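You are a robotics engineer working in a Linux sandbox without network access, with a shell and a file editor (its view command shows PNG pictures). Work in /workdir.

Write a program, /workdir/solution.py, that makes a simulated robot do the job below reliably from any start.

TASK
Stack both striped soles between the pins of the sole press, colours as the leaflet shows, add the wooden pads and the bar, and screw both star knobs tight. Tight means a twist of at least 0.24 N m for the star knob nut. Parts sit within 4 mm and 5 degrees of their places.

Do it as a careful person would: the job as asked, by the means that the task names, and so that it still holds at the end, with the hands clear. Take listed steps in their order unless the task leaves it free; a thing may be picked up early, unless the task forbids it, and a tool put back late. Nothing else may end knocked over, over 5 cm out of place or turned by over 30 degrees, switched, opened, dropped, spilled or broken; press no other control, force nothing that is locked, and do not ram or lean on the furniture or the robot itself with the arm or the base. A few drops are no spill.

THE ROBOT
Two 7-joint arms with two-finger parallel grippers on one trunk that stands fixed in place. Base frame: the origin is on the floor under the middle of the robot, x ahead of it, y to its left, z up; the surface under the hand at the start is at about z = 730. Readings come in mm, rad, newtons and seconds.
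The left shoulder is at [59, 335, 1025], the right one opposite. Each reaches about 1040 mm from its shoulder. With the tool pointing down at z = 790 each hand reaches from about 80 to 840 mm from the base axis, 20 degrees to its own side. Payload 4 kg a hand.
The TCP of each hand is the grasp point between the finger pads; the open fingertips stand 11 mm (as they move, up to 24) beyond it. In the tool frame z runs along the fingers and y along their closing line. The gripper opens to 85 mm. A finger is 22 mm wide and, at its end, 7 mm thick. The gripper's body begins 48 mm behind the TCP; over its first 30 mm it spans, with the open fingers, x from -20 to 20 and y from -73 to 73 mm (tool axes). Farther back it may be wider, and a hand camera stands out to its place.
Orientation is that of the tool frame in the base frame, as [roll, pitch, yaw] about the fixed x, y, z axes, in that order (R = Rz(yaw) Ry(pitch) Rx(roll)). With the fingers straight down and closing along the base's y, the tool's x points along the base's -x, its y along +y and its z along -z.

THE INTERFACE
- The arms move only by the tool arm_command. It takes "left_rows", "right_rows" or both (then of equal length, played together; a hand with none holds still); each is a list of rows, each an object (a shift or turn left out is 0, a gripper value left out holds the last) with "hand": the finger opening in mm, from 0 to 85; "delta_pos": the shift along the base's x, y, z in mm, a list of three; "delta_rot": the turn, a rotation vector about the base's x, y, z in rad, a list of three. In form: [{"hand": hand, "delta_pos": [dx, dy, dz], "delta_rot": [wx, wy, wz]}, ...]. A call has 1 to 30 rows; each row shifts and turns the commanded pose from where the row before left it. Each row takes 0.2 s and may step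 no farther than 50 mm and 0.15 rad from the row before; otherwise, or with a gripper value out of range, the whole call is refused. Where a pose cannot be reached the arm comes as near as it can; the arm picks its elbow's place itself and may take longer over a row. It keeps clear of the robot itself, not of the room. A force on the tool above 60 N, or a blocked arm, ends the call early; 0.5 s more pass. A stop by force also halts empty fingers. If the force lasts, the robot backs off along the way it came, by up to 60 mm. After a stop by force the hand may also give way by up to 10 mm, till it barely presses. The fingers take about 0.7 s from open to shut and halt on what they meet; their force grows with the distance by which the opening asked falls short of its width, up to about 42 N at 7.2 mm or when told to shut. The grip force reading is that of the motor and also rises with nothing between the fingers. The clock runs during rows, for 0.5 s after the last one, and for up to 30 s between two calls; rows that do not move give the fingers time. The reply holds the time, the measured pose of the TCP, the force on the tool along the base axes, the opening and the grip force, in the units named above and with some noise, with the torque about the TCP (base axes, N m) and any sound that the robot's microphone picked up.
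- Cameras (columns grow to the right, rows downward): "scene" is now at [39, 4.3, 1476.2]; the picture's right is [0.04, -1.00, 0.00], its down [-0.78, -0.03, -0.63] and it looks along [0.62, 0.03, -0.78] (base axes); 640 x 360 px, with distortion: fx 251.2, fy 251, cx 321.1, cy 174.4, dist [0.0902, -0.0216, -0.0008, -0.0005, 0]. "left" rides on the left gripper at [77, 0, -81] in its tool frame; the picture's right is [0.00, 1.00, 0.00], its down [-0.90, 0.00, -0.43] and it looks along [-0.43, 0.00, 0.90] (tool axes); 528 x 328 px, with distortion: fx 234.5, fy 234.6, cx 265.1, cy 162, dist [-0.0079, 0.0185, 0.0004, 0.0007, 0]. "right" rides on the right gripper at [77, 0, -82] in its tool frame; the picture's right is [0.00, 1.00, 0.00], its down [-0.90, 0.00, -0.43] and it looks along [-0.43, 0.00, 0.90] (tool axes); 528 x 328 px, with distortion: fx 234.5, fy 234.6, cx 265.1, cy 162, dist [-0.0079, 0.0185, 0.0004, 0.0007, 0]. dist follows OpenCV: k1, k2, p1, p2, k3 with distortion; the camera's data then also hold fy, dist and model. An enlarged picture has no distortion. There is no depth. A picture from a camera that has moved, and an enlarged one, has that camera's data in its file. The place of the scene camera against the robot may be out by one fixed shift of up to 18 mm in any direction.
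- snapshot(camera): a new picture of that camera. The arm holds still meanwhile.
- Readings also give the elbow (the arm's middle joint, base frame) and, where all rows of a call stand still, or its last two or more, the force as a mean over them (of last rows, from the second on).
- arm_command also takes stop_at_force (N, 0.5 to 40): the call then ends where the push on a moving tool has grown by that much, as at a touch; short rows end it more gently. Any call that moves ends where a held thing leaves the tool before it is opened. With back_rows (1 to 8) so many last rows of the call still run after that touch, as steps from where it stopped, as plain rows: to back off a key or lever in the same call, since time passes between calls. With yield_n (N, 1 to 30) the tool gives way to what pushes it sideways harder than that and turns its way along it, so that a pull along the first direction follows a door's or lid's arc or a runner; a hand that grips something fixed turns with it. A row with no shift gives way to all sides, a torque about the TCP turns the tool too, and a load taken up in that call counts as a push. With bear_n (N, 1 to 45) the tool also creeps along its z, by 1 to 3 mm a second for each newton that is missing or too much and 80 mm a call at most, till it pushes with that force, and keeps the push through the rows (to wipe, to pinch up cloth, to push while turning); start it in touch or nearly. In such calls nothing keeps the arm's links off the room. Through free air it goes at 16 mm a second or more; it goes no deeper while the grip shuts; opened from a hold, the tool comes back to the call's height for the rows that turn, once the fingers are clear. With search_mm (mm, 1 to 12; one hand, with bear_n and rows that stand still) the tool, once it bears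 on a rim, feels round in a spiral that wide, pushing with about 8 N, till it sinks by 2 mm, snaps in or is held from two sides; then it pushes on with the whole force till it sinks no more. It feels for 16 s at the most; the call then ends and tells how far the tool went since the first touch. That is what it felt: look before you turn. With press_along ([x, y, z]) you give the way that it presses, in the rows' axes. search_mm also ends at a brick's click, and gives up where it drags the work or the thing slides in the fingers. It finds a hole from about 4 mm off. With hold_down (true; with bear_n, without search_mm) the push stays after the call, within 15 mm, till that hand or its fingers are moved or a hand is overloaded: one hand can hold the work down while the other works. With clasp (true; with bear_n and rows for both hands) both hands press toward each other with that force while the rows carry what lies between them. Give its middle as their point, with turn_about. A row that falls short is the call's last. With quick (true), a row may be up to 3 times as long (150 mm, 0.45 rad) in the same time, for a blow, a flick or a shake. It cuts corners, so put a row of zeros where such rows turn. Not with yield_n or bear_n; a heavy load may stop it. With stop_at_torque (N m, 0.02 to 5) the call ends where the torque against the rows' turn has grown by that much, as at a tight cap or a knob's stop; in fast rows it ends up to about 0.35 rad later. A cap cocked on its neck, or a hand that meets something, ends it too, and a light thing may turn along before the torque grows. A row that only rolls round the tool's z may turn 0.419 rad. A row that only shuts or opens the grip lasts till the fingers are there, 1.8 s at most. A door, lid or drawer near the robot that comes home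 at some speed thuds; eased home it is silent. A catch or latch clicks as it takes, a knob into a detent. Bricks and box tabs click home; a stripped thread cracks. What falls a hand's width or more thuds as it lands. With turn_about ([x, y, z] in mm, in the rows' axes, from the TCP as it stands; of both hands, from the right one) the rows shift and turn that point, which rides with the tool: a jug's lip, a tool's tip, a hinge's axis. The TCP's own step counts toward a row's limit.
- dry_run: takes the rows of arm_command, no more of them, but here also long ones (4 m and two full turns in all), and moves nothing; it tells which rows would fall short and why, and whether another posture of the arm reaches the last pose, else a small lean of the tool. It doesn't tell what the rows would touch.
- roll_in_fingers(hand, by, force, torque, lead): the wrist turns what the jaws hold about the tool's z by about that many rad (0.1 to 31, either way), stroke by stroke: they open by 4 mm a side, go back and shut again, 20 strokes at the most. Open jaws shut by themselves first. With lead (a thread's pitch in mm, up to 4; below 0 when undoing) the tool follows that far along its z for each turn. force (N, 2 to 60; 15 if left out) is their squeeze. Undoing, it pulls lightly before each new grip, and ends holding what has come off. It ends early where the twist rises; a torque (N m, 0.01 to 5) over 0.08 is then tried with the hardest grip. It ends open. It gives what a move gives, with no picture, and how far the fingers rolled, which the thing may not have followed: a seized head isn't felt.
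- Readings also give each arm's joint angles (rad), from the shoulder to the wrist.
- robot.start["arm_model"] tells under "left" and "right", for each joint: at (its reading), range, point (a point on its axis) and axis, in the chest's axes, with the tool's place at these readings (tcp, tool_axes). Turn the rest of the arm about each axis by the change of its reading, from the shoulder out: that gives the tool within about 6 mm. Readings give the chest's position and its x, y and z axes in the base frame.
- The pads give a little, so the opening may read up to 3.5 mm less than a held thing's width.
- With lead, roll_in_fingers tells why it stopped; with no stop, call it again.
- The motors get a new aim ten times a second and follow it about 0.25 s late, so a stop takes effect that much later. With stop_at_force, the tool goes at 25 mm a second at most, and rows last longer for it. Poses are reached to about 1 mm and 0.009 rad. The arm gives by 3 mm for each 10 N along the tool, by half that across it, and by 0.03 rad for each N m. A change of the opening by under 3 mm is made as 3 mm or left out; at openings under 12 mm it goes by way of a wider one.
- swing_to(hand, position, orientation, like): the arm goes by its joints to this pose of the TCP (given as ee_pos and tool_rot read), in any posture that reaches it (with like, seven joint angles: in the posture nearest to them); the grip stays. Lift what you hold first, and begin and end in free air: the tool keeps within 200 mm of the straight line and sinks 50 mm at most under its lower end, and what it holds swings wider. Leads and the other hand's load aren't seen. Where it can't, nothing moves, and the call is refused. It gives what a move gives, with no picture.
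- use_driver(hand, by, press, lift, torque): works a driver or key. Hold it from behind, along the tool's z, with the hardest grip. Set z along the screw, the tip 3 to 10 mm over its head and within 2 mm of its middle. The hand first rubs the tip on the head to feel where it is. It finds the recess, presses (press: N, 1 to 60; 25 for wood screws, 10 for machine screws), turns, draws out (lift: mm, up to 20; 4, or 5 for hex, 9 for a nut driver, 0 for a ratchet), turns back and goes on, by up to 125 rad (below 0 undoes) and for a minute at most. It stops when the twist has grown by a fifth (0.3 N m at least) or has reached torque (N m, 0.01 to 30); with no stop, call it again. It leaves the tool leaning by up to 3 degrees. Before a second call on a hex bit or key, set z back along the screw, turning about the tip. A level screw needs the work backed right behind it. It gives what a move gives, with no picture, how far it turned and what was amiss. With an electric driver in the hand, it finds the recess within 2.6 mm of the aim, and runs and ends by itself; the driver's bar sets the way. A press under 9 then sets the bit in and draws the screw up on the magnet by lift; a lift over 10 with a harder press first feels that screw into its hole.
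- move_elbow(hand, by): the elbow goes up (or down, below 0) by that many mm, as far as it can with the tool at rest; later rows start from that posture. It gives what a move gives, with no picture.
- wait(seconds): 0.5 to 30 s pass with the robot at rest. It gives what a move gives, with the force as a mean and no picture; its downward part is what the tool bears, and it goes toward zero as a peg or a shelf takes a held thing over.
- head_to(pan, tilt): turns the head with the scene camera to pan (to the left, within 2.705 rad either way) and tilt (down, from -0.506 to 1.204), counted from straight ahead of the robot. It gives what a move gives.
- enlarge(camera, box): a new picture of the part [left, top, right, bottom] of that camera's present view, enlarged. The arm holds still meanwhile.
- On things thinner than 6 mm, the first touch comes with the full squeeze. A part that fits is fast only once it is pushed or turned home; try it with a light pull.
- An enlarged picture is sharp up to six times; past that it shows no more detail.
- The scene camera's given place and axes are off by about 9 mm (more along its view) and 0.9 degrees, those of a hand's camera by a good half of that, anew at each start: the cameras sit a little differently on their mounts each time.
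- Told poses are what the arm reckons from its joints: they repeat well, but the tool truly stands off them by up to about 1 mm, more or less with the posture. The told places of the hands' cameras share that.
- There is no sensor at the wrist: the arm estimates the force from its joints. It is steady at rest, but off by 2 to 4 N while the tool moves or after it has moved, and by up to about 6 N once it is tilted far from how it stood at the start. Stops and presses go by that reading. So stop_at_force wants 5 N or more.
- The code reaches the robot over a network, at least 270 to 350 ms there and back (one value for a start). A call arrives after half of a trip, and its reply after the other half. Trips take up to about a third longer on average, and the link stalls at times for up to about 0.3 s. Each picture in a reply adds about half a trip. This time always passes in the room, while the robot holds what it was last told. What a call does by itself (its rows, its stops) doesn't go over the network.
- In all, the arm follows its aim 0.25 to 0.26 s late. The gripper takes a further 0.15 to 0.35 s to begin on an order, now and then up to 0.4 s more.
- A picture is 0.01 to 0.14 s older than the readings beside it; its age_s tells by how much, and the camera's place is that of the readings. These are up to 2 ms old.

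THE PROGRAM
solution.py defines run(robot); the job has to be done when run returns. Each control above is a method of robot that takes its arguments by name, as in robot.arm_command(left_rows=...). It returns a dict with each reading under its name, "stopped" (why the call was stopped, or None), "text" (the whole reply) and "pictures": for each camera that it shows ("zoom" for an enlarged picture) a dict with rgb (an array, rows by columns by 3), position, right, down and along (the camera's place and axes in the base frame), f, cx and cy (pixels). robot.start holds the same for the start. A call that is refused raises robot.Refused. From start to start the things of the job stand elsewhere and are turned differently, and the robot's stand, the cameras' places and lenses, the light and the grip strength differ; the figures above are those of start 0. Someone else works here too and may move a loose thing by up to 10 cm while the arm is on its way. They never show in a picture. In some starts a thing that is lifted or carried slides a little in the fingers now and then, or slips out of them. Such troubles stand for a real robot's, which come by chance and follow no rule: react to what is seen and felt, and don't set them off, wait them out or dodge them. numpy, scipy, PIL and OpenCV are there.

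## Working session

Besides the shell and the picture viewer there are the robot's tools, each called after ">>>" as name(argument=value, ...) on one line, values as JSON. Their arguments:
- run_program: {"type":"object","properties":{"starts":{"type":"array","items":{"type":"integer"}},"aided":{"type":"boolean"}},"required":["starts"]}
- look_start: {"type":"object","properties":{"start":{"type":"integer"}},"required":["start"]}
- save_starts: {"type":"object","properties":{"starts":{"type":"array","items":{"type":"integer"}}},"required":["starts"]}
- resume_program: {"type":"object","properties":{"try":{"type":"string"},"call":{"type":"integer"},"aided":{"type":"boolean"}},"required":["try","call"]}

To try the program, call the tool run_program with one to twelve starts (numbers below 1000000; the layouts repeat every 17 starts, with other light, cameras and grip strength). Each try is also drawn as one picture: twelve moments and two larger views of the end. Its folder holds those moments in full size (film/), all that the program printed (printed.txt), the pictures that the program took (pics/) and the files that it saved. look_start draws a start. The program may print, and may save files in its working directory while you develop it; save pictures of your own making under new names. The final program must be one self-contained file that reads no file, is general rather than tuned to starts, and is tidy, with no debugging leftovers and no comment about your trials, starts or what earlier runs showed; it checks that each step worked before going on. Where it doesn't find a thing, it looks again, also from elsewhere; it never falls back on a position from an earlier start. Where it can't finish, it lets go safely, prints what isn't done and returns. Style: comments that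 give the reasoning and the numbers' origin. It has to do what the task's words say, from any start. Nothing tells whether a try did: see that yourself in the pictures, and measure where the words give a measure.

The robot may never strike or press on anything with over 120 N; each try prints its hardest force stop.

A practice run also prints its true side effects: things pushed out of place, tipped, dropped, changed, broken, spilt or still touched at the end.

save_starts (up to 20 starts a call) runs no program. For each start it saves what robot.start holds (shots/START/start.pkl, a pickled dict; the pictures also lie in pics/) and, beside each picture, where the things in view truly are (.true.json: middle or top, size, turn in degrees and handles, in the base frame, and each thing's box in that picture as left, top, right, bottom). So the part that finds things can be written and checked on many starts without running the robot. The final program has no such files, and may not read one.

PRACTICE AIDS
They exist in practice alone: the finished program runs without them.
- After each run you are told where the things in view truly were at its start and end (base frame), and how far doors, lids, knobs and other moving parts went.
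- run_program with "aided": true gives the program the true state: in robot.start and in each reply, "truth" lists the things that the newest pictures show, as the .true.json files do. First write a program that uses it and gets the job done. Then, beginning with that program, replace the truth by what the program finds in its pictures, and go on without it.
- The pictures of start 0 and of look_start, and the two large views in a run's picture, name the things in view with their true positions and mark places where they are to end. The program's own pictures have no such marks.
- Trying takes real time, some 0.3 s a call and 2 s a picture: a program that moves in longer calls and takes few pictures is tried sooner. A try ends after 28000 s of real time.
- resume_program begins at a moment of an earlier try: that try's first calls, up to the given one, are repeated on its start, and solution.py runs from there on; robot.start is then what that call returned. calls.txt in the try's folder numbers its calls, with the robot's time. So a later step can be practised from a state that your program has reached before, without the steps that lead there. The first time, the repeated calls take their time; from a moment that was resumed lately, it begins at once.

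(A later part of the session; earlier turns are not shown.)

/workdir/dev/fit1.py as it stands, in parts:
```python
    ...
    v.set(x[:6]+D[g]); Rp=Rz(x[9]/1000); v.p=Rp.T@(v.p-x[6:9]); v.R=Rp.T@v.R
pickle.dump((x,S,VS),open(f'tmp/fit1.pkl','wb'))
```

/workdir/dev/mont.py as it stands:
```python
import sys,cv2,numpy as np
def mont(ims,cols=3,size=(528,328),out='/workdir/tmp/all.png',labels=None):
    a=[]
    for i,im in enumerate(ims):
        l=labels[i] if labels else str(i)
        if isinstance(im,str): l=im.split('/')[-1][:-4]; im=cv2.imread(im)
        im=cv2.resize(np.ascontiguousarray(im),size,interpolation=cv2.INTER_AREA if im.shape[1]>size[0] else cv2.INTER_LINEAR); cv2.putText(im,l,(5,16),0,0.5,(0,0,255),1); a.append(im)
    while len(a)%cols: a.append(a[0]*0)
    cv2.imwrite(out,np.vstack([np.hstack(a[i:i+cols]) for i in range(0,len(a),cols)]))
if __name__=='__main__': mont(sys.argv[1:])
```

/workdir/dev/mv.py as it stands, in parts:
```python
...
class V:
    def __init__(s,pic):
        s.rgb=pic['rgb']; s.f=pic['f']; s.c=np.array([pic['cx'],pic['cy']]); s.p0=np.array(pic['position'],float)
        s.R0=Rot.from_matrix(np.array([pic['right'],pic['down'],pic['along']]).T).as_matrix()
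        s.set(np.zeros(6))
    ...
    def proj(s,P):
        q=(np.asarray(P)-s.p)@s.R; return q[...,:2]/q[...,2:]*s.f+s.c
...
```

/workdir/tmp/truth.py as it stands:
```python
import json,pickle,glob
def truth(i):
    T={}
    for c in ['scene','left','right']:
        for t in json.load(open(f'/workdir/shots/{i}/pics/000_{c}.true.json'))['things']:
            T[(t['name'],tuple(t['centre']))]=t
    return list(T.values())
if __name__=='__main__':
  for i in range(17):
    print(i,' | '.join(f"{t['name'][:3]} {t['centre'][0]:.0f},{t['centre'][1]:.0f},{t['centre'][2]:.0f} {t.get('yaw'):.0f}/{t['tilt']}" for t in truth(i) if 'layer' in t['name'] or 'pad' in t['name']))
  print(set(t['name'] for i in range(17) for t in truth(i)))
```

```bash
cd /workdir; python3 - <<'EOF'
import sys; sys.path.insert(0,'dev'); sys.path.insert(0,'tmp')
from mv import *
from truth import truth
from mont import mont
import json
import collections
D=collections.defaultdict(list)
for i in range(37):
    s=pickle.load(open(f'shots/{i}/start.pkl','rb'))
    if i>=17:
        a={(t['name'],round(t['centre'][1]/3)):t for t in truth(i)}; b={(t['name'],round(t['centre'][1]/3)):t for t in truth(i%17)}
        d=[(a[k]['name'],a[k]['centre'],a[k]['yaw']) for k in a if k not in b and 'rest' not in k[0]]
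        if d: print(i,d)
    for h in ('left','right'):
        v=V(s['pictures'][h]); im=cv2.medianBlur(v.rgb,3)
        px=im.reshape(-1,3).astype(float); sat=1-px.min(1)/(px.max(1)+1)
        for t in json.load(open(f'shots/{i}/pics/000_{h}.true.json'))['things']:
            if 'rest' in t['name'] or 'leaf' in t['name']: continue
            c=np.array(t['centre']); c[2]=t['foot_top_z'][1]
            if 'knob' in t['name']: c[0]+=10
            uv=v.proj(c)
            if not(5<uv[0]<522 and 5<uv[1]<200): continue
            D[t['name']].append(im[int(uv[1]),int(uv[0])].astype(float))
        c=np.mean([t['centre'] for t in truth(i) if 'bar' in t['name']],0)
        for n,p in(('green',c+[-135,0,5]),('table',c+[-260,0,-7])):
            uv=v.proj(p)
            if (5<uv[0]<522 and 5<uv[1]<200): D[n].append(im[int(uv[1]),int(uv[0])].astype(float))
for k,a in D.items():
    a=np.array(a); hsv=cv2.cvtColor((a[None]/255).astype(np.float32),cv2.COLOR_RGB2HSV)[0]
    print(k,len(a),'H',np.percentile(hsv[:,0],[0,5,50,95,100]).round(),'S',np.percentile(hsv[:,1],[0,5,50,95,100]).round(2),'V',np.percentile(hsv[:,2],[0,5,50,95,100]).round(2))
mont([cv2.imread(f'shots/{i}/pics/000_scene.png')[10:250,120:520] for i in range(17,37)],4,(400,240),labels=[str(i) for i in range(17,37)])
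EOF
```

```text
18 [('pressure pad', [711.0, -281.0, 749.0], -81.0)]
22 [('pressure pad', [736.0, -143.0, 749.0], 100.0)]
25 [('yellow sole layer', [707.0, 503.0, 745.0], 87.0), ('orange sole layer', [636.0, -340.0, 745.0], -95.0)]
26 [('white sole layer', [502.0, -353.0, 745.0], -79.0)]
33 [('orange sole layer', [752.0, -419.0, 745.0], -79.0)]
35 [('pressure pad', [711.0, -281.0, 749.0], -81.0)]
orange sole layer 46 H [24. 24. 26. 27. 28.] S [0.71 0.74 0.78 0.81 0.83] V [0.59 0.65 0.79 0.96 1.  ]
blue sole layer 68 H [209. 210. 213. 215. 218.] S [0.53 0.57 0.62 0.66 0.67] V [0.24 0.5  0.62 0.81 0.84]
pressure pad 54 H [22. 26. 28. 30. 30.] S [0.45 0.49 0.57 0.61 0.63] V [0.37 0.45 0.54 0.67 0.73]
black sole layer 54 H [  0.   0.  60. 300. 330.] S [0.   0.02 0.05 0.13 0.2 ] V [0.14 0.16 0.22 0.28 0.35]
white sole layer 78 H [  0.  30.  43. 171. 202.] S [0.   0.02 0.08 0.16 0.21] V [0.4  0.69 0.86 1.   1.  ]
star knob nut 145 H [  0.  15.  48. 240. 340.] S [0.   0.02 0.07 0.15 0.23] V [0.06 0.15 0.22 0.5  0.68]
table 73 H [  0.  24.  60. 220. 260.] S [0.02 0.02 0.07 0.17 0.19] V [0.1  0.18 0.44 0.69 0.89]
yellow sole layer 46 H [45. 47. 51. 57. 60.] S [0.48 0.56 0.64 0.68 0.7 ] V [0.63 0.67 0.86 1.   1.  ]
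green 57 H [ 75.  94. 129. 155. 172.] S [0.09 0.13 0.17 0.21 0.25] V [0.26 0.31 0.42 0.52 0.6 ]
```

View /workdir/tmp/all.png

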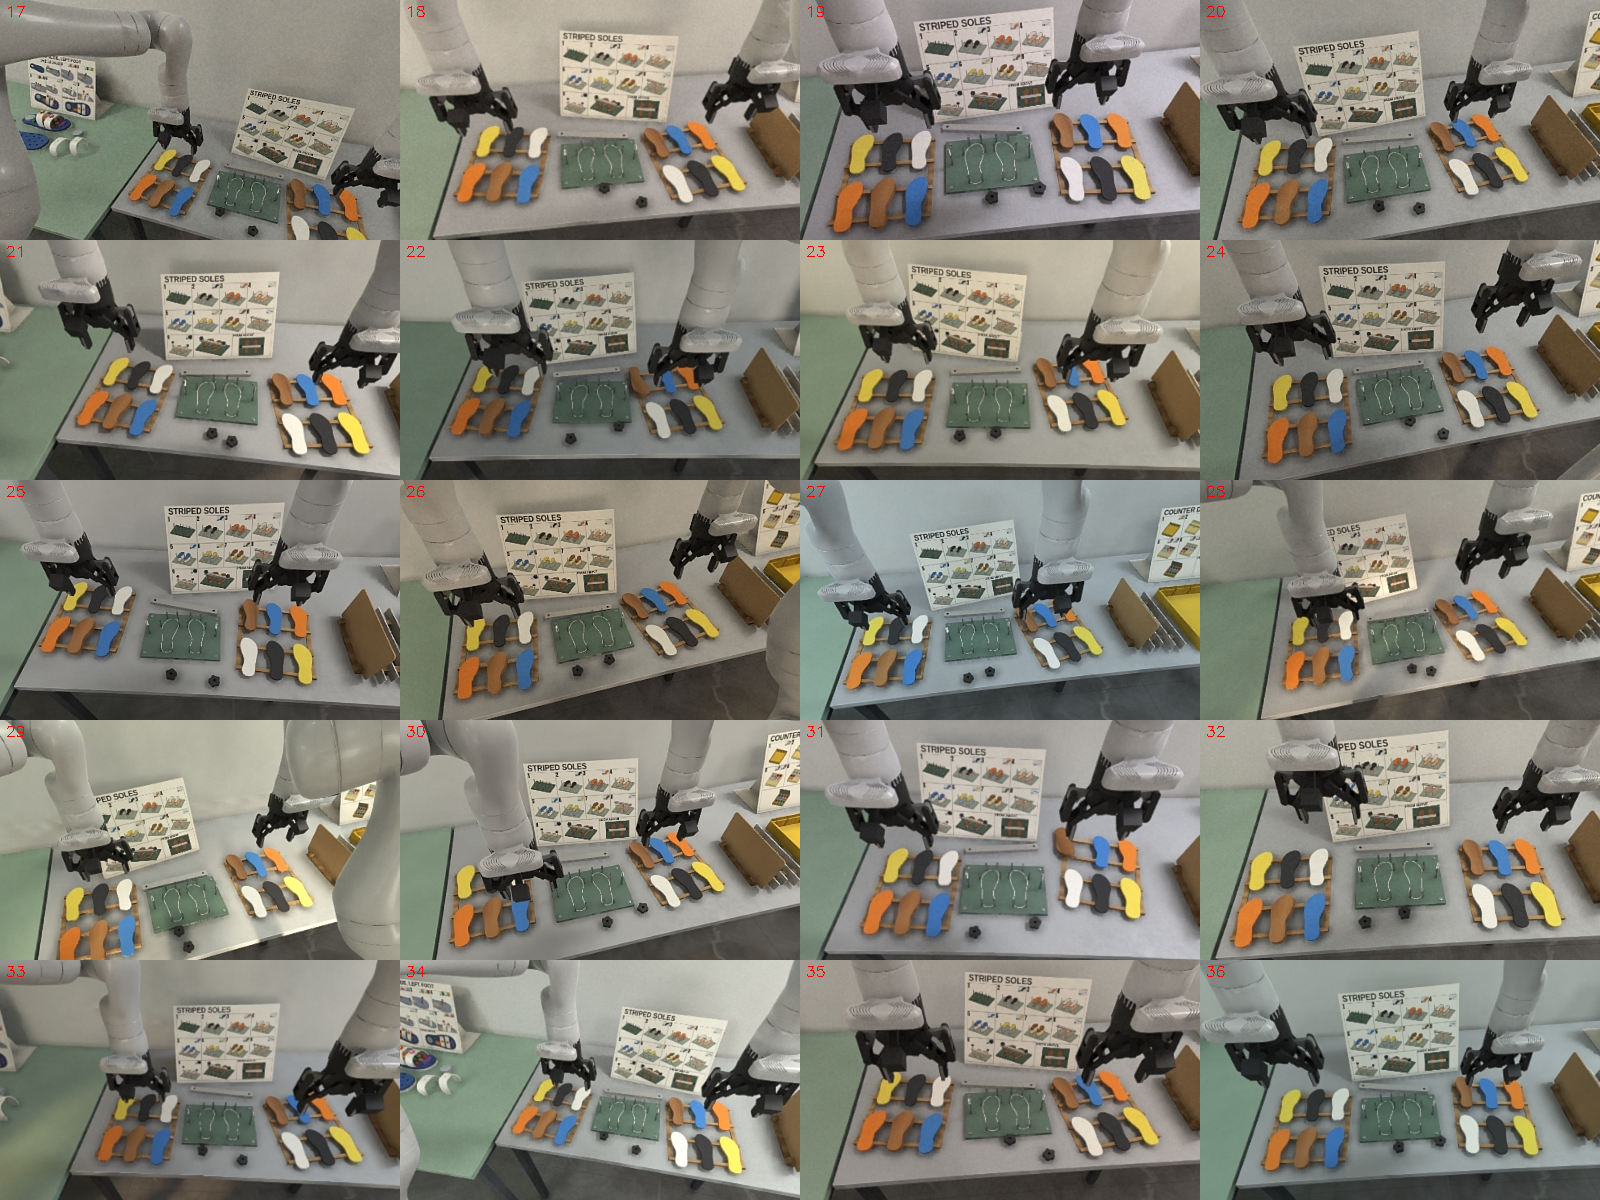

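```bash
cd /workdir; python3 - <<'EOF'
import sys; sys.path.insert(0,'dev')
from mv import *
x,S,_=pickle.load(open('tmp/fit1.pkl','rb'))
t=np.roll(S,-1,0)-np.roll(S,1,0); t/=np.linalg.norm(t,axis=1)[:,None]; N=np.c_[t[:,1],-t[:,0]]
S0=S+[0,47.63]
print((N*S0).sum())
if (N*S0).sum()<0: N=-N
O=(S0+N*.73)[::4][::-1]
print(np.sum(O[:,0]*np.roll(O[:,1],-1)-O[:,1]*np.roll(O[:,0],-1))/2)
import textwrap
print(textwrap.fill(', '.join(f'({a:.1f},_{b:.1f})' for a,b in O),92).replace('_',' '))
EOF
```

```text
-5722.010040263569
6418.018426657239
(73.1, 16.6), (67.3, 23.2), (59.0, 27.0), (50.0, 28.9), (41.0, 29.4), (31.9, 28.5),
(23.1, 26.5), (14.5, 23.8), (6.1, 20.7), (-2.3, 17.7), (-10.8, 15.3), (-19.5, 14.5),
(-28.3, 15.3), (-37.0, 17.0), (-45.8, 18.9), (-55.0, 19.6), (-64.2, 17.3), (-71.3, 11.5),
(-74.4, 3.2), (-74.3, -5.8), (-71.0, -13.7), (-64.6, -18.7), (-56.5, -21.0), (-47.8, -21.9),
(-38.7, -22.2), (-29.7, -22.4), (-20.8, -23.2), (-12.0, -24.4), (-3.1, -25.8), (5.7, -27.4),
(14.6, -28.8), (23.5, -29.4), (32.2, -28.9), (40.8, -27.2), (49.0, -24.1), (56.6, -19.8),
(63.1, -14.4), (68.7, -8.1), (73.0, -0.4), (74.7, 8.1)
```

```bash
cd /workdir; cat > dev/a_things.py <<'EOF'
"""Stacks two striped soles in the sole press, adds the pads and the bar, and tightens both knobs.

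Every thing is found by its outline: a coarse search in a picture redrawn as seen from above, then
a fit of the thing's edges to the picture. The clearances (0.8 mm at the pins and the studs) are
smaller than the errors of the told poses, so each part is lined up from a picture that shows both
the part in the fingers and the press: what is wrong with that camera's place then cancels.

Units are mm, rad and N. Poses are 4 x 4 matrices in the base frame.
"""
from collections import namedtuple

import cv2
import numpy as np
from scipy.interpolate import CubicSpline
from scipy.optimize import least_squares
from scipy.spatial.transform import Rotation


# ------------------------------------------------------------------------------------ poses

def shift(x=0.0, y=0.0, z=0.0):
    pose = np.eye(4)
    pose[:3, 3] = x, y, z
    return pose


def turn(x=0.0, y=0.0, z=0.0):
    """The turn given by a rotation vector."""
    pose = np.eye(4)
    pose[:3, :3] = Rotation.from_rotvec([x, y, z]).as_matrix()
    return pose


def inverse(pose):
    return np.linalg.inv(pose)


def apply(pose, points):
    return np.asarray(points, float) @ pose[:3, :3].T + pose[:3, 3]


def rotvec(pose):
    return Rotation.from_matrix(pose[:3, :3]).as_rotvec()


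def difference(a, b):
    """The shift and the turn that take pose a to pose b, in a's axes."""
    step = inverse(a) @ b
    return np.r_[step[:3, 3], rotvec(step)]


def stepped(pose, step):
    """The counterpart of difference."""
    return pose @ shift(*step[:3]) @ turn(*step[3:])


def yaw_of(pose):
    return np.arctan2(pose[1, 0], pose[0, 0])


def tilt_of(pose):
    return np.arccos(np.clip(pose[2, 2], -1, 1))


def distance(a, b):
    return np.linalg.norm(a[:3, 3] - b[:3, 3])


def levelled(pose):
    return shift(*pose[:3, 3]) @ turn(z=yaw_of(pose))


def raised(pose, by):
    return shift(z=by) @ pose


def wrapped(angle, period=2 * np.pi):
    return (angle + period / 2) % period - period / 2


# ----------------------------------------------------------------------------------- things
# All sizes are measured from enlarged hand camera pictures taken from several sides. A thing's
# origin is the middle of its top face. The press has x toward the toes and y to the left.

TABLE_Z = 730.0
COLOURS = ("black", "orange", "white", "blue", "yellow")  # the leaflet's steps 2 to 6, bottom first
PLATE_SIZE, PLATE_HEIGHT, SLAT_HEIGHT = (188.0, 268.0), 12.0, 12.0
LAYER_HEIGHT, PAD_HEIGHT = 6.0, 14.0
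SOLE_Y = 47.6  # each sole's middle lies this far to its side of the plate's middle
PIN_HEIGHT = 42.0
STUD_Y, STUD_HEIGHT, STUD_PITCH = 116.0, 76.0, 1.25  # M8
BAR_SIZE, BAR_HEIGHT, BAR_HOLE_RADIUS = (26.0, 262.0), 14.0, 4.75
KNOB_HEIGHT, STAR_HEIGHT, KNOB_HOLE_RADIUS = 21.0, 13.5, 4.25
STACK_HEIGHT = len(COLOURS) * LAYER_HEIGHT + PAD_HEIGHT

# The right sole's outline, anticlockwise, x toward the toe; the left one is its mirror image.
SOLE_OUTLINE = np.array([
    (73.1, 16.6), (67.3, 23.2), (59.0, 27.0), (50.0, 28.9), (41.0, 29.4), (31.9, 28.5),
    (23.1, 26.5), (14.5, 23.8), (6.1, 20.7), (-2.3, 17.7), (-10.8, 15.3), (-19.5, 14.5),
    (-28.3, 15.3), (-37.0, 17.0), (-45.8, 18.9), (-55.0, 19.6), (-64.2, 17.3), (-71.3, 11.5),
    (-74.4, 3.2), (-74.3, -5.8), (-71.0, -13.7), (-64.6, -18.7), (-56.5, -21.0), (-47.8, -21.9),
    (-38.7, -22.2), (-29.7, -22.4), (-20.8, -23.2), (-12.0, -24.4), (-3.1, -25.8), (5.7, -27.4),
    (14.6, -28.8), (23.5, -29.4), (32.2, -28.9), (40.8, -27.2), (49.0, -24.1), (56.6, -19.8),
    (63.1, -14.4), (68.7, -8.1), (73.0, -0.4), (74.7, 8.1)])

# The columns of an outline, which has one row for each of its points.
POINT, OUTWARD, WALL, PAINTED = slice(0, 3), slice(3, 6), 6, 7


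def outline(xy, wall, painted=False):
    """A closed edge with the material on its left, over a side wall that goes `wall` mm down."""
    along = np.roll(xy, -1, 0) - np.roll(xy, 1, 0)
    along /= np.linalg.norm(along, axis=1, keepdims=True)
    one = np.ones(len(xy))
    return np.c_[xy, 0 * one, along[:, 1], -along[:, 0], 0 * one, wall * one, painted * one]


def sole_outline(side, wall, painted=False):
    corners = SOLE_OUTLINE if side < 0 else SOLE_OUTLINE[::-1] * [1, -1]
    curve = CubicSpline(np.arange(len(corners) + 1), np.r_[corners, corners[:1]], bc_type="periodic")
    return outline(curve(np.arange(0, len(corners), 0.25)), wall, painted)


def box_outline(size, wall, spacing):
    corners = np.array([(1, -1), (1, 1), (-1, 1), (-1, -1)]) * np.array(size) / 2
    sides = []
    for a, b in zip(corners, np.roll(corners, -1, 0)):
        length = np.linalg.norm(b - a)
        xy = np.linspace(a, b, max(int(length / spacing), 12))
        sides.append(outline(xy, wall)[1:-1])  # the corners are rounded
    return np.vstack(sides)


def hole_outline(y, radius):
    angle = np.linspace(2 * np.pi, 0, 24, endpoint=False)
    return outline(np.c_[radius * np.cos(angle), y + radius * np.sin(angle)], 0.0)


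def knob_outline():
    angle = np.linspace(0, 2 * np.pi, 80, endpoint=False)
    radius = 16.7 + 1.75 * np.cos(5 * angle)  # five lobes, one of them on the x axis
    star = outline(np.c_[radius * np.cos(angle), radius * np.sin(angle)], STAR_HEIGHT)
    return np.r_[star, hole_outline(0.0, KNOB_HOLE_RADIUS)]


def painted_sole(side):
    """The white line on the plate: 1.5 mm wide, just inside the sole's edge."""
    line = sole_outline(side, 0.0, painted=True)[::2]
    line[:, POINT] += [0, side * SOLE_Y, 0] - 0.75 * line[:, OUTWARD]
    return line


# edges: its outline; spots: (x, y, colour) that its top shows; period: the turn after which it
# looks the same; grip: the pose of the place between the pads, x along them; width: there.
Thing = namedtuple("Thing", "name edges spots height period grip width", defaults=(None, None))


def sole_part(side, colour):
    height = PAD_HEIGHT if colour == "wood" else LAYER_HEIGHT
    name = ("left " if side > 0 else "right ") + ("pad" if colour == "wood" else colour + " layer")
    # At the waist, both edges are parallel over the 22 mm of a finger, so the grip cannot twist it.
    grip = shift(-25.2, side * 3.6) @ turn(z=side * 0.085)
    spots = [(x, 0, colour) for x in (-55, -30, 0, 25, 50)]
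    return Thing(name, sole_outline(side, height), spots, height, 2 * np.pi, grip, 38.9)


PLATE_EDGES = box_outline(PLATE_SIZE, PLATE_HEIGHT, 5.0)
PRESS = Thing("press", np.r_[PLATE_EDGES, painted_sole(1), painted_sole(-1)],
              [(x, y, "green") for x in (-50, 50) for y in (-105, 0, 105)], PLATE_HEIGHT, 2 * np.pi)
FILLED_PRESS = PRESS._replace(edges=PLATE_EDGES)  # the soles cover the white lines
BAR = Thing("bar", np.r_[box_outline(BAR_SIZE, BAR_HEIGHT, 3.0), hole_outline(STUD_Y, BAR_HOLE_RADIUS),
                         hole_outline(-STUD_Y, BAR_HOLE_RADIUS)],
            [(0, STUD_Y, "hole"), (0, -STUD_Y, "hole"), (0, 0, "grey")], BAR_HEIGHT, np.pi,
            turn(z=np.pi / 2), BAR_SIZE[0])
# One pad meets the lobe on the x axis (18.5 mm out), the other the two lobes opposite (15.5 mm).
KNOB = Thing("knob", knob_outline(), [(x, y, "black") for x in (-7, 7) for y in (-7, 7)], KNOB_HEIGHT,
             2 * np.pi / 5, shift(1.5) @ turn(z=np.pi / 2), 34.0)


EOF
cat > dev/b_vision.py <<'EOF'
# --------------------------------------------------------------------------------- pictures

def camera_pose(picture):
    pose = shift(*picture["position"])
    axes = np.c_[picture["right"], picture["down"], picture["along"]]
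    pose[:3, :3] = Rotation.from_matrix(axes).as_matrix()
    return pose


def sample(image, uv):
    uv = uv.astype(np.float32)
    return cv2.remap(image, uv[..., 0], uv[..., 1], cv2.INTER_LINEAR, borderMode=cv2.BORDER_REPLICATE)


def greys(rgb):
    """The unsaturated, not too dark pixels: mostly the table."""
    pixels = rgb.reshape(-1, 3)
    chosen = (pixels.min(1) > 0.75 * pixels.max(1)) & (pixels.max(1) > 60)
    return pixels[chosen] if chosen.any() else pixels


def colour_cast(picture):
    grey = greys(cv2.GaussianBlur(picture["rgb"].astype(np.float32), (0, 0), 2))
    return np.median(grey / grey.mean(1, keepdims=True), 0)


class View:
    """An undistorted picture, the camera's pose, and the pixels that the own fingers hide."""

    def __init__(self, picture, pose, cast, blockers=()):
        self.rgb = (picture["rgb"] / cast).astype(np.float32)
        self.pose, self.f = pose, picture["f"]
        self.centre = np.array([picture["cx"], picture["cy"]])
        self.smooth = cv2.GaussianBlur(self.rgb, (0, 0), 1.0)
        self.slope_v, self.slope_u = np.gradient(self.smooth, axis=(0, 1))
        self.grain = np.median(np.linalg.norm(self.slope_u, axis=2))
        self.free = np.zeros(self.rgb.shape[:2], np.float32)
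        self.free[3:-3, 3:-3] = 1
        for corners in blockers:
            cv2.fillConvexPoly(self.free, cv2.convexHull(self.project(corners).astype(np.int32)), 0)

    def local(self, points):
        return (points - self.pose[:3, 3]) @ self.pose[:3, :3]

    def project(self, points):
        local = self.local(points)
        return local[..., :2] / np.maximum(local[..., 2:], 1.0) * self.f + self.centre

    def pixel_size(self, points):
        return np.maximum(self.local(points)[..., 2], 1.0) / self.f

    def sees(self, uv):
        return sample(self.free, uv.reshape(len(uv), -1, 2)).reshape(uv.shape[:-1]) > 0.99


def colour_mask(rgb, colour, table):
    """Which pixels have the colour; `table` is the brightness of the table in that picture."""
    hue, saturation, value = cv2.split(cv2.cvtColor(rgb, cv2.COLOR_RGB2HSV))
    if colour == "hole":  # a dark spot of some 10 mm, in a top view with 2 mm pixels
        return value < 0.8 * cv2.morphologyEx(value, cv2.MORPH_CLOSE, np.ones((8, 8), np.uint8))
    brownish = (12 < hue) & (hue < 39)
    # Orange and wood share their hue; their saturations are about 0.77 and 0.55.
    return {"black": (saturation < 0.3) & (value < 0.7 * table),
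            "white": (saturation < 0.17) & (value > 0.9 * table),
            "grey": saturation < 0.25,
            "blue": (195 < hue) & (hue < 235) & (saturation > 0.4),
            "yellow": (40 < hue) & (hue < 70) & (saturation > 0.35),
            "orange": brownish & (saturation > 0.665),
            "wood": brownish & (0.35 < saturation) & (saturation <= 0.665),
            "green": (95 < hue) & (hue < 185) & (saturation > 0.09)}[colour]


# --------------------------------------------------------------------- fitting an outline

Edges = namedtuple("Edges", "points target normal pixel doubt painted found")
Fit = namedtuple("Fit", "pose support")


def find_edges(view, edges, pose, reach):
    """Seeks the picture's edge within `reach` mm of each visible point of the outline."""
    points, outward = edges[:, POINT], edges[:, OUTWARD]
    uv = view.project(apply(pose, points))
    along = view.project(apply(pose, points + 0.1 * np.cross([0, 0, 1], outward))) - uv
    along /= np.linalg.norm(along, axis=1, keepdims=True) + 1e-9
    normal = np.c_[-along[:, 1], along[:, 0]]
    pixel = view.pixel_size(apply(pose, points))
    # A side wall that faces the camera has two edges. Far apart, both are used; close together
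    # they cannot be told apart, so the wall's middle stands for them, with that much doubt.
    foot = points - edges[:, [WALL]] * [0, 0, 1]
    wall = np.maximum(((view.project(apply(pose, foot)) - uv) * normal).sum(1), 0) * pixel
    apart = wall > 2 * reach + 3 * pixel
    merged = (wall > 0) & ~apart
    points = np.r_[np.where(merged[:, None], (points + foot) / 2, points), foot[apart]]
    rows = np.r_[np.arange(len(edges)), np.flatnonzero(apart)]
    uv = view.project(apply(pose, points))
    span = (reach + merged[rows] * wall[rows] / 2) / pixel[rows] + 1.5
    seen = view.sees(uv) & view.sees(uv - normal[rows] * span[:, None])
    if not seen.any():
        return None
    points, rows, uv, span = points[seen], rows[seen], uv[seen], span[seen]
    along, normal, painted = along[rows], normal[rows], edges[rows, PAINTED] > 0

    offsets = np.linspace(-1, 1, 41) * span[:, None]
    line = uv[:, None] + normal[:, None] * offsets[..., None]
    slope = 0
    for aside in (-2, 0, 2):  # a mean along the edge, against the grain
        at = line + aside * along[:, None]
        slope += (sample(view.slope_u, at) * normal[:, None, [0]]
                  + sample(view.slope_v, at) * normal[:, None, [1]]) / 3
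    brightness = sample(view.smooth, line).min(2)
    ridge = (brightness - brightness.min(1, keepdims=True)) / 3
    strength = np.where(painted[:, None], ridge, np.linalg.norm(slope, axis=2))
    before, middle, after = strength[:, :-2], strength[:, 1:-1], strength[:, 2:]
    # The faces are plain, so the first clear edge from the inside is the thing's own; later ones
    # belong to its shadow or to what lies behind it.
    least = np.maximum(np.where(painted, 0.9, 0.35) * strength.max(1), 2.0 * view.grain)
    peaks = (middle > before) & (middle >= after) & (middle > least[:, None])
    first = np.arange(len(rows)), peaks.argmax(1)
    bend = np.minimum(before[first] - 2 * middle[first] + after[first], -1e-6)
    between = np.clip((before[first] - after[first]) / (2 * bend), -1, 1)
    offset = offsets[:, 1:-1][first] + between * span / 20
    target = uv + normal * offset[:, None]
    return Edges(points, target, normal, pixel[rows], merged[rows] * wall[rows] / 2, painted,
                 peaks.any(1) & view.sees(target))


def edge_misses(view, found, pose):
    """How far (mm) each edge lies outside the outline, and how a step of the pose changes that."""
    world = apply(pose, found.points)
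    local = view.local(world)
    misses = ((found.target - view.project(world)) * found.normal).sum(1) * found.pixel
    depthwise = -(found.normal * local[:, :2]).sum(1) / local[:, 2]
    by_shift = np.c_[found.normal, depthwise] @ view.pose[:3, :3].T @ pose[:3, :3]
    # Blur and glare make all edges of a thing seem a little further out or in: the last column.
    return misses, np.c_[by_shift, np.cross(found.points, by_shift), found.pixel * ~found.painted]


def fit(view, thing, guess, spread, reach=6.0):
    """Refines a pose. `spread` is how far the guess may be off: (xy, z, tilt, yaw).

    The support is the share of the visible outline that has an edge where it should.
    """
    xy, z, tilt, yaw = spread
    stiffness = np.diag(1 / np.array([xy, xy, z, tilt, tilt, yaw, 0.15]) ** 2)
    pose, swell = guess, 0.0
    for reach in np.r_[np.geomspace(reach, 1.0, 5), 1.0]:
        found = find_edges(view, thing.edges, pose, reach)
        if found is None or len(found.points) < 20:
            return Fit(guess, 0.0)
        tolerance = np.sqrt((reach / 3) ** 2 + (0.5 * found.pixel) ** 2 + found.doubt ** 2)
        for _ in range(4):
            misses, slopes = edge_misses(view, found, pose)
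            misses -= swell * slopes[:, 6]
            weights = found.found / (tolerance ** 2 * (1 + (misses / tolerance) ** 2) ** 2)
            step = np.linalg.solve(
                slopes.T * weights @ slopes + stiffness,
                slopes.T * weights @ misses - stiffness @ np.r_[difference(guess, pose), swell])
            pose, swell = stepped(pose, step[:6]), swell + step[6]
    return Fit(pose, np.mean(found.found & (abs(misses) < 1.5 * tolerance)))


# -------------------------------------------------------------------- searching a picture

def search(view, thing, centre, radius, z, count=4):
    """Level poses, best first, at which the thing may lie with its top at height z."""
    step = 2.0
    size = int(np.abs(thing.edges[:, :2]).max() * 1.25 / step) + 2
    half = int(radius / step) + size
    ticks = np.arange(-half, half + 1) * step
    grid = np.stack(np.meshgrid(centre[0] + ticks, centre[1] + ticks, [z], indexing="ij"), -1)[:, :, 0]
    uv = view.project(grid)
    seen = view.sees(uv)
    if not seen.any():
        return []
    blur = max(0.4 * step / np.median(view.pixel_size(grid)[seen]), 0.6)
    top = sample(cv2.GaussianBlur(view.rgb, (0, 0), blur), uv)
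    table = np.median(greys(view.smooth).max(1))
    masks = {colour: (colour_mask(top, colour, table) & seen).astype(np.uint8) for *_, colour in thing.spots}
    masks = {colour: cv2.dilate(mask, np.ones((3, 3))) for colour, mask in masks.items()}
    # Edge directions as doubled angles, so that light-on-dark and dark-on-light count alike, and
    # with their strength capped, so that a faint outline beats a few strong stray lines.
    slope_x, slope_y = np.gradient(np.log(top + 20), axis=(0, 1))
    field = ((slope_x + 1j * slope_y) ** 2).sum(2) * seen
    field /= abs(field) + 0.003
    field = cv2.GaussianBlur(np.dstack([field.real, field.imag]).astype(np.float32), (0, 0), 1.0)

    best = np.zeros((2 * (half - size) + 1,) * 2, np.float32)
    best_yaw = best.copy()
    for yaw in np.arange(-thing.period / 2, thing.period / 2, min(3.0 / (size * step), 0.1) * 1.6):
        facing = turn(z=yaw)
        cells = np.round(apply(facing, thing.edges[:, POINT])[:, :2] / step).astype(int) + size
        outward = apply(facing, thing.edges[:, OUTWARD])
        doubled = (outward[:, 0] + 1j * outward[:, 1]) ** 2 / len(cells)
        template = np.zeros((2 * size + 1, 2 * size + 1, 2), np.float32)
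        np.add.at(template, tuple(cells.T), np.c_[doubled.real, doubled.imag])
        right_colour = 0.0
        for x, y, colour in thing.spots:
            i, j = np.round(apply(facing, [x, y, 0])[:2] / step).astype(int) + size
            right_colour += masks[colour][i:i + len(best), j:j + len(best)] / len(thing.spots)
        score = cv2.matchTemplate(field, template, cv2.TM_CCORR) * right_colour ** 2 * (right_colour > 0.55)
        best_yaw[score > best] = yaw
        best = np.maximum(best, score)

    poses = []
    while len(poses) < count and best.max() > 0.12:
        i, j = np.unravel_index(best.argmax(), best.shape)
        poses.append(shift(*grid[i + size, j + size]) @ turn(z=best_yaw[i, j]))
        best[max(i - 6, 0):i + 7, max(j - 6, 0):j + 7] = 0
    return poses


EOF
cat > dev/t_scene.py <<'EOF'
import sys,pickle,time; sys.path.insert(0,'tmp'); sys.path.insert(0,'dev')
exec(open('dev/a_things.py').read()+open('dev/b_vision.py').read())
from truth import truth
np.set_printoptions(suppress=True,precision=2,linewidth=200)
def undist(p):
    K=np.array([[p['f'],0,p['cx']],[0,p['fy'],p['cy']],[0,0,1]]); K2=K.copy(); K2[1,1]=p['f']
    q=dict(p); q['rgb']=cv2.undistort(p['rgb'],K,np.array(p['dist']),None,K2); return q
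L=pickle.load(open('runs/005_start0/cal0.pkl','rb')); x,S,_=pickle.load(open('tmp/fit1.pkl','rb'))
s=pickle.load(open('shots/0/start.pkl','rb')); cast=colour_cast(s['pictures']['right']); print(cast,[colour_cast(L[i]['pic']) for i in (41,43,51,53)])
def view(i): return View(L[i]['pic'],stepped(camera_pose(L[i]['pic']),np.r_[x[:3],x[3:6]/1000]),cast)
for i,things,z in [(53,[sole_part(-1,c) for c in COLOURS+('wood',)]+[sole_part(1,'blue')],748),(53,[KNOB],751),(0,[PRESS],742),(30,[PRESS,BAR],743),(32,[BAR],744),(12,[BAR],744),(37,[KNOB],751),(41,[sole_part(-1,c) for c in COLOURS],748)]:
    v=view(i)
    for th in things:
        t=time.time(); c=search(v,th,(620,-100),250,z); t=time.time()-t
        print(i,th.name,'%.2fs'%t,end=' ')
        for p in c:
            f=fit(v,th,p,(5,4,.1,.1)); print('|',p[:2,3],f.pose[:3,3],np.degrees(rotvec(f.pose)).round(1),round(f.support,2),end=' ')
        print()
EOF
python3 dev/t_scene.py
```

```text
[0.97 1.   1.03] [array([0.96, 1.  , 1.03], dtype=float32), array([0.96, 1.  , 1.03], dtype=float32), array([0.96, 1.  , 1.03], dtype=float32), array([0.96, 1.  , 1.03], dtype=float32)]
53 right black layer 0.82s | [ 532. -266.] [ 531.96 -267.24  744.51] [1.6 1.5 3.4] 0.81 | [ 518. -266.] [ 519.64 -265.74  748.89] [0.2 0.3 5.9] 0.4 | [ 470. -110.] [ 475.3  -114.51  750.28] [  5.   -9.2 156.2] 0.48 | [ 484. -118.] [ 483.89 -118.89  751.28] [  0.3   2.4 156.1] 0.49 
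53 right orange layer 0.78s | [ 716. -344.] [ 717.56 -344.73  746.07] [1.  0.9 3.3] 1.0 | [ 702. -344.] [ 717.44 -344.57  746.63] [0.9 1.1 3.2] 1.0 | [ 730. -342.] [ 717.65 -344.87  745.57] [1.  0.6 3.4] 1.0 | [ 714. -328.] [ 713.68 -327.77  747.71] [ 0.1  1.2 21.2] 0.34 
53 right white layer 0.82s | [ 526. -180.] [ 526.49 -178.47  745.83] [0.6 0.5 3.6] 1.0 | [ 540. -176.] [ 526.55 -178.46  745.8 ] [0.7 0.7 3.7] 1.0 | [ 638. -134.] [ 637.13 -131.62  746.9 ] [  10.9  -35.1 -175.9] 0.7 | [ 670. -124.] [ 667.96 -122.56  745.49] [3.  0.8 9.4] 0.44 
53 right blue layer 0.77s | [ 710. -256.] [ 712.49 -256.27  745.79] [-0.3  0.6  3.4] 1.0 | [ 696. -256.] [ 712.38 -256.27  746.17] [-0.3  0.6  3.4] 1.0 | [ 724. -254.] [ 712.57 -256.27  745.42] [-0.3  0.4  3.4] 1.0 | [ 738. -250.] [ 731.03 -251.72  746.94] [ 2.7 -4.   9.6] 0.24 
53 right yellow layer 0.77s | [ 540. -350.] [ 537.04 -355.17  748.23] [ 3.1 -1.2  3.9] 1.0 | [ 554. -350.] [ 543.41 -352.71  748.73] [ 3.3 -0.9  7.2] 0.42 | [ 526. -350.] [ 521.3  -351.5   751.44] [-4.8  0.2  6.3] 0.44 | [ 568. -350.] [ 568.14 -349.75  747.15] [   5.8   -2.3 -175.8] 0.28 
53 right pad 0.79s | [ 708. -166.] [ 707.75 -166.12  750.24] [-4.7 -2.6  2.6] 0.98 | [ 694. -166.] [ 707.63 -166.06  749.97] [-4.4 -2.9  2.4] 0.98 | [ 722. -162.] [ 707.85 -166.12  750.24] [-4.7 -2.4  2.7] 0.97 | [ 626. -138.] [ 627.24 -132.81  750.76] [  -0.3  -34.9 -171.4] 0.34 
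53 left blue layer 0.80s | [ 712. -254.] [ 712.12 -254.01  749.49] [-0.2 -2.4  7.7] 0.44 | [ 698. -260.] [ 695.36 -260.17  748.39] [ 2.4 -0.8  7.2] 0.36 | [ 726. -256.] [ 728.67 -256.79  746.62] [-2.   1.8  6.7] 0.26 | [ 712. -268.] [ 711.69 -269.1   745.33] [ 2.   4.5 -8.3] 0.54 
53 knob 0.11s | [492. -22.] [491.06 -20.1  748.8 ] [  0.9   1.  -14.6] 0.85 | [504. -38.] [505.65 -35.86 754.43] [-8.7  4.  24.9] 0.42 | [536.  94.] [536.68  96.04 751.41] [  8.   -0.8 -11.2] 0.51 | [ 430. -206.] [ 429.7  -207.79  752.45] [ 4.   0.7 14.6] 0.44 
0 press 1.77s | [648.  30.] [649.36  29.43 742.83] [ 0.1  0.7 -0. ] 0.79 | [668.  30.] [669.09  29.15 743.31] [0.5 0.4 0.2] 0.36 | [682.  30.] [681.65  29.12 743.38] [   0.1    0.8 -179.7] 0.33 | [634.  30.] [636.03  31.35 743.81] [-1.2  0.1  0.1] 0.3 
30 press 1.79s | [648.  30.] [648.71  29.37 741.54] [-0.   0.2  0.1] 0.83 | [666.  30.] [666.6   29.33 743.3 ] [0.4 0.8 0.1] 0.33 | [680.  30.] [679.59  31.03 742.56] [-0.6 -0.8 -0.6] 0.31 | [634.  30.] [638.73  30.2  742.93] [-0.4 -0.1  0.2] 0.27 
30 bar 0.92s | [568.  32.] [567.32  34.47 741.78] [-1.5  1.8  0. ] 0.47 | [728.  32.] [726.82  31.09 747.51] [-1.2  5.2 -0.8] 0.44 | [870.  30.] [878.49  32.93 742.68] [  1.6  17.3 -10.9] 0.32 | [760.  22.] [757.77  20.58 744.47] [  0.9  -4.2 -13.8] 0.26 
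32 bar 0.90s | [788.  18.] [789.48  18.46 742.69] [ 0.1  5.8 -0.2] 0.92 | [732.  30.] [731.06  29.17 747.05] [ 1.2 -0.2 -0.1] 0.48 | [760. -12.] [759.86 -11.08 748.65] [-0.5 -0.7 -1.5] 0.45 | [866. -62.] [874.88 -63.77 736.07] [-2.9 -4.3 -9. ] 0.53 
12 bar 0.88s | [788.  18.] [787.58  19.   744.23] [-0.7  1.1 -0.9] 0.79 | [848. -64.] [854.25 -59.87 742.76] [ 0.5 14.9 -5.4] 0.41 | [728.  26.] [729.75  24.15 743.26] [1.8 1.5 1.5] 0.5 | [860. 106.] [863.04 106.28 744.52] [  1.7   2.4 -56. ] 0.38 
37 knob 0.11s | [492. -22.] [492.02 -23.01 749.92] [  2.3  -1.1 -14.7] 0.87 | [532. 106.] [532.62 107.34 750.16] [-0.3  0.5 -9.3] 0.83 | [490.  -8.] [488.71 -11.08 742.74] [  1.6  -0.6 -15.8] 0.53 | [380. -14.] [375.69 -11.99 751.14] [-0.8  7.3 15. ] 0.29 
41 right black layer 0.81s | [ 532. -268.] [ 532.72 -269.89  745.07] [ 2.1 -0.8  4. ] 0.85 | [ 518. -268.] [ 532.19 -269.32  746.58] [ 3.1 -0.6  3.8] 0.84 | [ 434. -298.] [ 431.96 -297.77  747.2 ] [  -7.5   -1.  -146.8] 0.43 | [ 466. -280.] [ 468.96 -281.35  748.02] [  -1.3   14.3 -172.5] 0.44 
41 right orange layer 0.84s 
41 right white layer 0.80s | [ 528. -180.] [ 527.31 -179.98  747.29] [-0.9 -0.3  3.4] 1.0 | [ 514. -180.] [ 527.23 -179.96  747.31] [-1.3 -0.5  3.4] 1.0 | [ 576. -220.] [ 578.51 -221.07  746.56] [-1.3  2.8  5.7] 0.46 | [ 552. -134.] [ 553.07 -132.35  747.65] [  9.5   5.3 179.2] 0.41 
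41 right blue layer 0.80s 
41 right yellow layer 0.79s | [ 536. -350.] [ 537.58 -356.53  747.  ] [ 0.2 -0.   3.4] 0.97 | [ 550. -350.] [ 537.6  -356.54  746.99] [ 0.2 -0.   3.4] 0.97 | [ 518. -350.] [ 520.46 -352.62  750.98] [3.5 2.5 3.7] 0.3 | [ 564. -346.] [ 565.98 -348.32  746.43] [ 3.5 -1.  16.9] 0.28 
```

```bash
cd /workdir; python3 - <<'EOF'
s=open('dev/b_vision.py').read()
old=s[s.index("    # A side wall that faces"):s.index("    if not seen.any():\n        return None")]
new='''    # A side wall that faces the camera has two edges. Far apart, each is sought by itself; close
    # together, the one that is found may be either.
    foot = points - edges[:, [WALL]] * [0, 0, 1]
    wall = np.maximum(((view.project(apply(pose, foot)) - uv) * normal).sum(1), 0) * pixel
    apart = wall > 2 * reach + 3 * pixel
    wall[apart] = 0
    points = np.r_[points, foot[apart]]
    rows = np.r_[np.arange(len(edges)), np.flatnonzero(apart)]
    uv = view.project(apply(pose, points)) + (normal * (wall / pixel / 2)[:, None])[rows]
    span = ((reach + wall / 2) / pixel + 1.5)[rows]
    seen = view.sees(uv) & view.sees(uv - normal[rows] * span[:, None])
'''
s=s.replace(old,new)
s=s.replace("pixel[rows], merged[rows] * wall[rows] / 2, painted,\n                 peaks","pixel[rows], wall[rows], painted, peaks")
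s=s.replace("pixel doubt painted","pixel wall painted")
s=s.replace("    depthwise =","    misses -= found.wall * (misses > found.wall / 2)\n    depthwise =")
s=s.replace("found.doubt ** 2","(found.wall / 3) ** 2")
open('dev/b_vision.py','w').write(s)
EOF
cat > dev/t_gap.py <<'EOF'
import sys,pickle,time; sys.path.insert(0,'tmp'); sys.path.insert(0,'dev')
exec(open('dev/a_things.py').read()+open('dev/b_vision.py').read())
from truth import truth
from mont import mont
np.set_printoptions(suppress=True,precision=1,linewidth=200)
def undist(p):
    K=np.array([[p['f'],0,p['cx']],[0,p['fy'],p['cy']],[0,0,1]]); K2=K.copy(); K2[1,1]=p['f']
    q=dict(p); q['rgb']=cv2.undistort(p['rgb'],K,np.array(p['dist']),None,K2); return q
ims=[]
for i in range(17):
    s=pickle.load(open(f'shots/{i}/start.pkl','rb')); p=undist(s['pictures']['scene']); v=View(p,camera_pose(p),colour_cast(p))
    bar=[t for t in truth(i) if 'bar' in t['name']][0]
    c=search(v,PRESS,(620,0),250,742); fs=[fit(v,PRESS,q,(8,.1,.001,.1),8) for q in c]; P=max(fs,key=lambda f:f.support).pose
    print(i,bar['centre'],bar['yaw'],P[:2,3],np.degrees(yaw_of(P)).round(1),[round(f.support,2) for f in fs])
    g=np.stack(np.meshgrid(np.arange(260,40,-1.),np.arange(200,-200,-1.),[-6.],indexing='ij'),-1)[:,:,0]
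    im=sample(v.rgb,v.project(apply(P,g))).clip(0,255).astype(np.uint8)[:,:,::-1].copy()
    for x in (75,100,150,200): cv2.line(im,(0,260-x),(15,260-x),(0,0,255)); cv2.line(im,(195,260-x),(205,260-x),(0,0,255))
    ims.append(im)
mont(ims,4,(400,220))
EOF
python3 dev/t_gap.py
```

```text
0 [789.0, 20.0, 737.0] -90.0 [649.2  31.9] 1.0 [np.float64(0.79), np.float64(0.46), np.float64(0.79), np.float64(0.5)]
1 [781.0, -55.0, 737.0] -98.0 [646.5 -84.1] 0.4 [np.float64(0.77), np.float64(0.77), np.float64(0.76), np.float64(0.33)]
2 [740.0, -6.0, 737.0] -99.0 [627.9 -15.9] 0.2 [np.float64(0.65), np.float64(0.65), np.float64(0.53), np.float64(0.44)]
3 [704.0, -69.0, 737.0] -94.0 [580.2 -49.1] -0.6 [np.float64(0.6), np.float64(0.38), np.float64(0.42), np.float64(0.48)]
4 [775.0, 51.0, 737.0] -83.0 [659.4  60.9] -0.2 [np.float64(0.71), np.float64(0.71), np.float64(0.42), np.float64(0.71)]
5 [794.0, 51.0, 737.0] -83.0 [679.6   9.1] 1.0 [np.float64(0.8), np.float64(0.8), np.float64(0.79), np.float64(0.36)]
6 [758.0, 47.0, 737.0] -86.0 [627.1  30.1] 0.6 [np.float64(0.81), np.float64(0.82), np.float64(0.81), np.float64(0.44)]
7 [683.0, -113.0, 737.0] -92.0 [ 554.5 -126.9] 0.7 [np.float64(0.8), np.float64(0.47), np.float64(0.8), np.float64(0.44)]
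8 [691.0, 86.0, 737.0] -100.0 [544.5  92.3] -0.4 [np.float64(0.83), np.float64(0.39), np.float64(0.82), np.float64(0.35)]
9 [718.0, -98.0, 737.0] -94.0 [ 588.4 -123.6] -0.1 [np.float64(0.68), np.float64(0.52), np.float64(0.51), np.float64(0.61)]
10 [796.0, -10.0, 737.0] -91.0 [651.8 -12.6] 0.4 [np.float64(0.8), np.float64(0.8), np.float64(0.8), np.float64(0.55)]
11 [723.0, -120.0, 737.0] -90.0 [ 645.6 -116.6] 1.2 [np.float64(0.43), np.float64(0.51), np.float64(0.6), np.float64(0.41)]
12 [717.0, -106.0, 737.0] -89.0 [ 603.5 -103.6] -0.1 [np.float64(0.65), np.float64(0.61), np.float64(0.65), np.float64(0.66)]
13 [721.0, -102.0, 737.0] -95.0 [ 544.6 -136.2] 0.2 [np.float64(0.84), np.float64(0.32), np.float64(0.83), np.float64(0.37)]
14 [725.0, -10.0, 737.0] -85.0 [534.4 -22.9] 0.4 [np.float64(0.83), np.float64(0.83), np.float64(0.83), np.float64(0.46)]
15 [692.0, -14.0, 737.0] -90.0 [552.2 -21.9] 0.2 [np.float64(0.82), np.float64(0.48), np.float64(0.81), np.float64(0.48)]
16 [825.0, -29.0, 737.0] -96.0 [681.  -20.9] -1.0 [np.float64(0.72), np.float64(0.72), np.float64(0.36), np.float64(0.37)]
```

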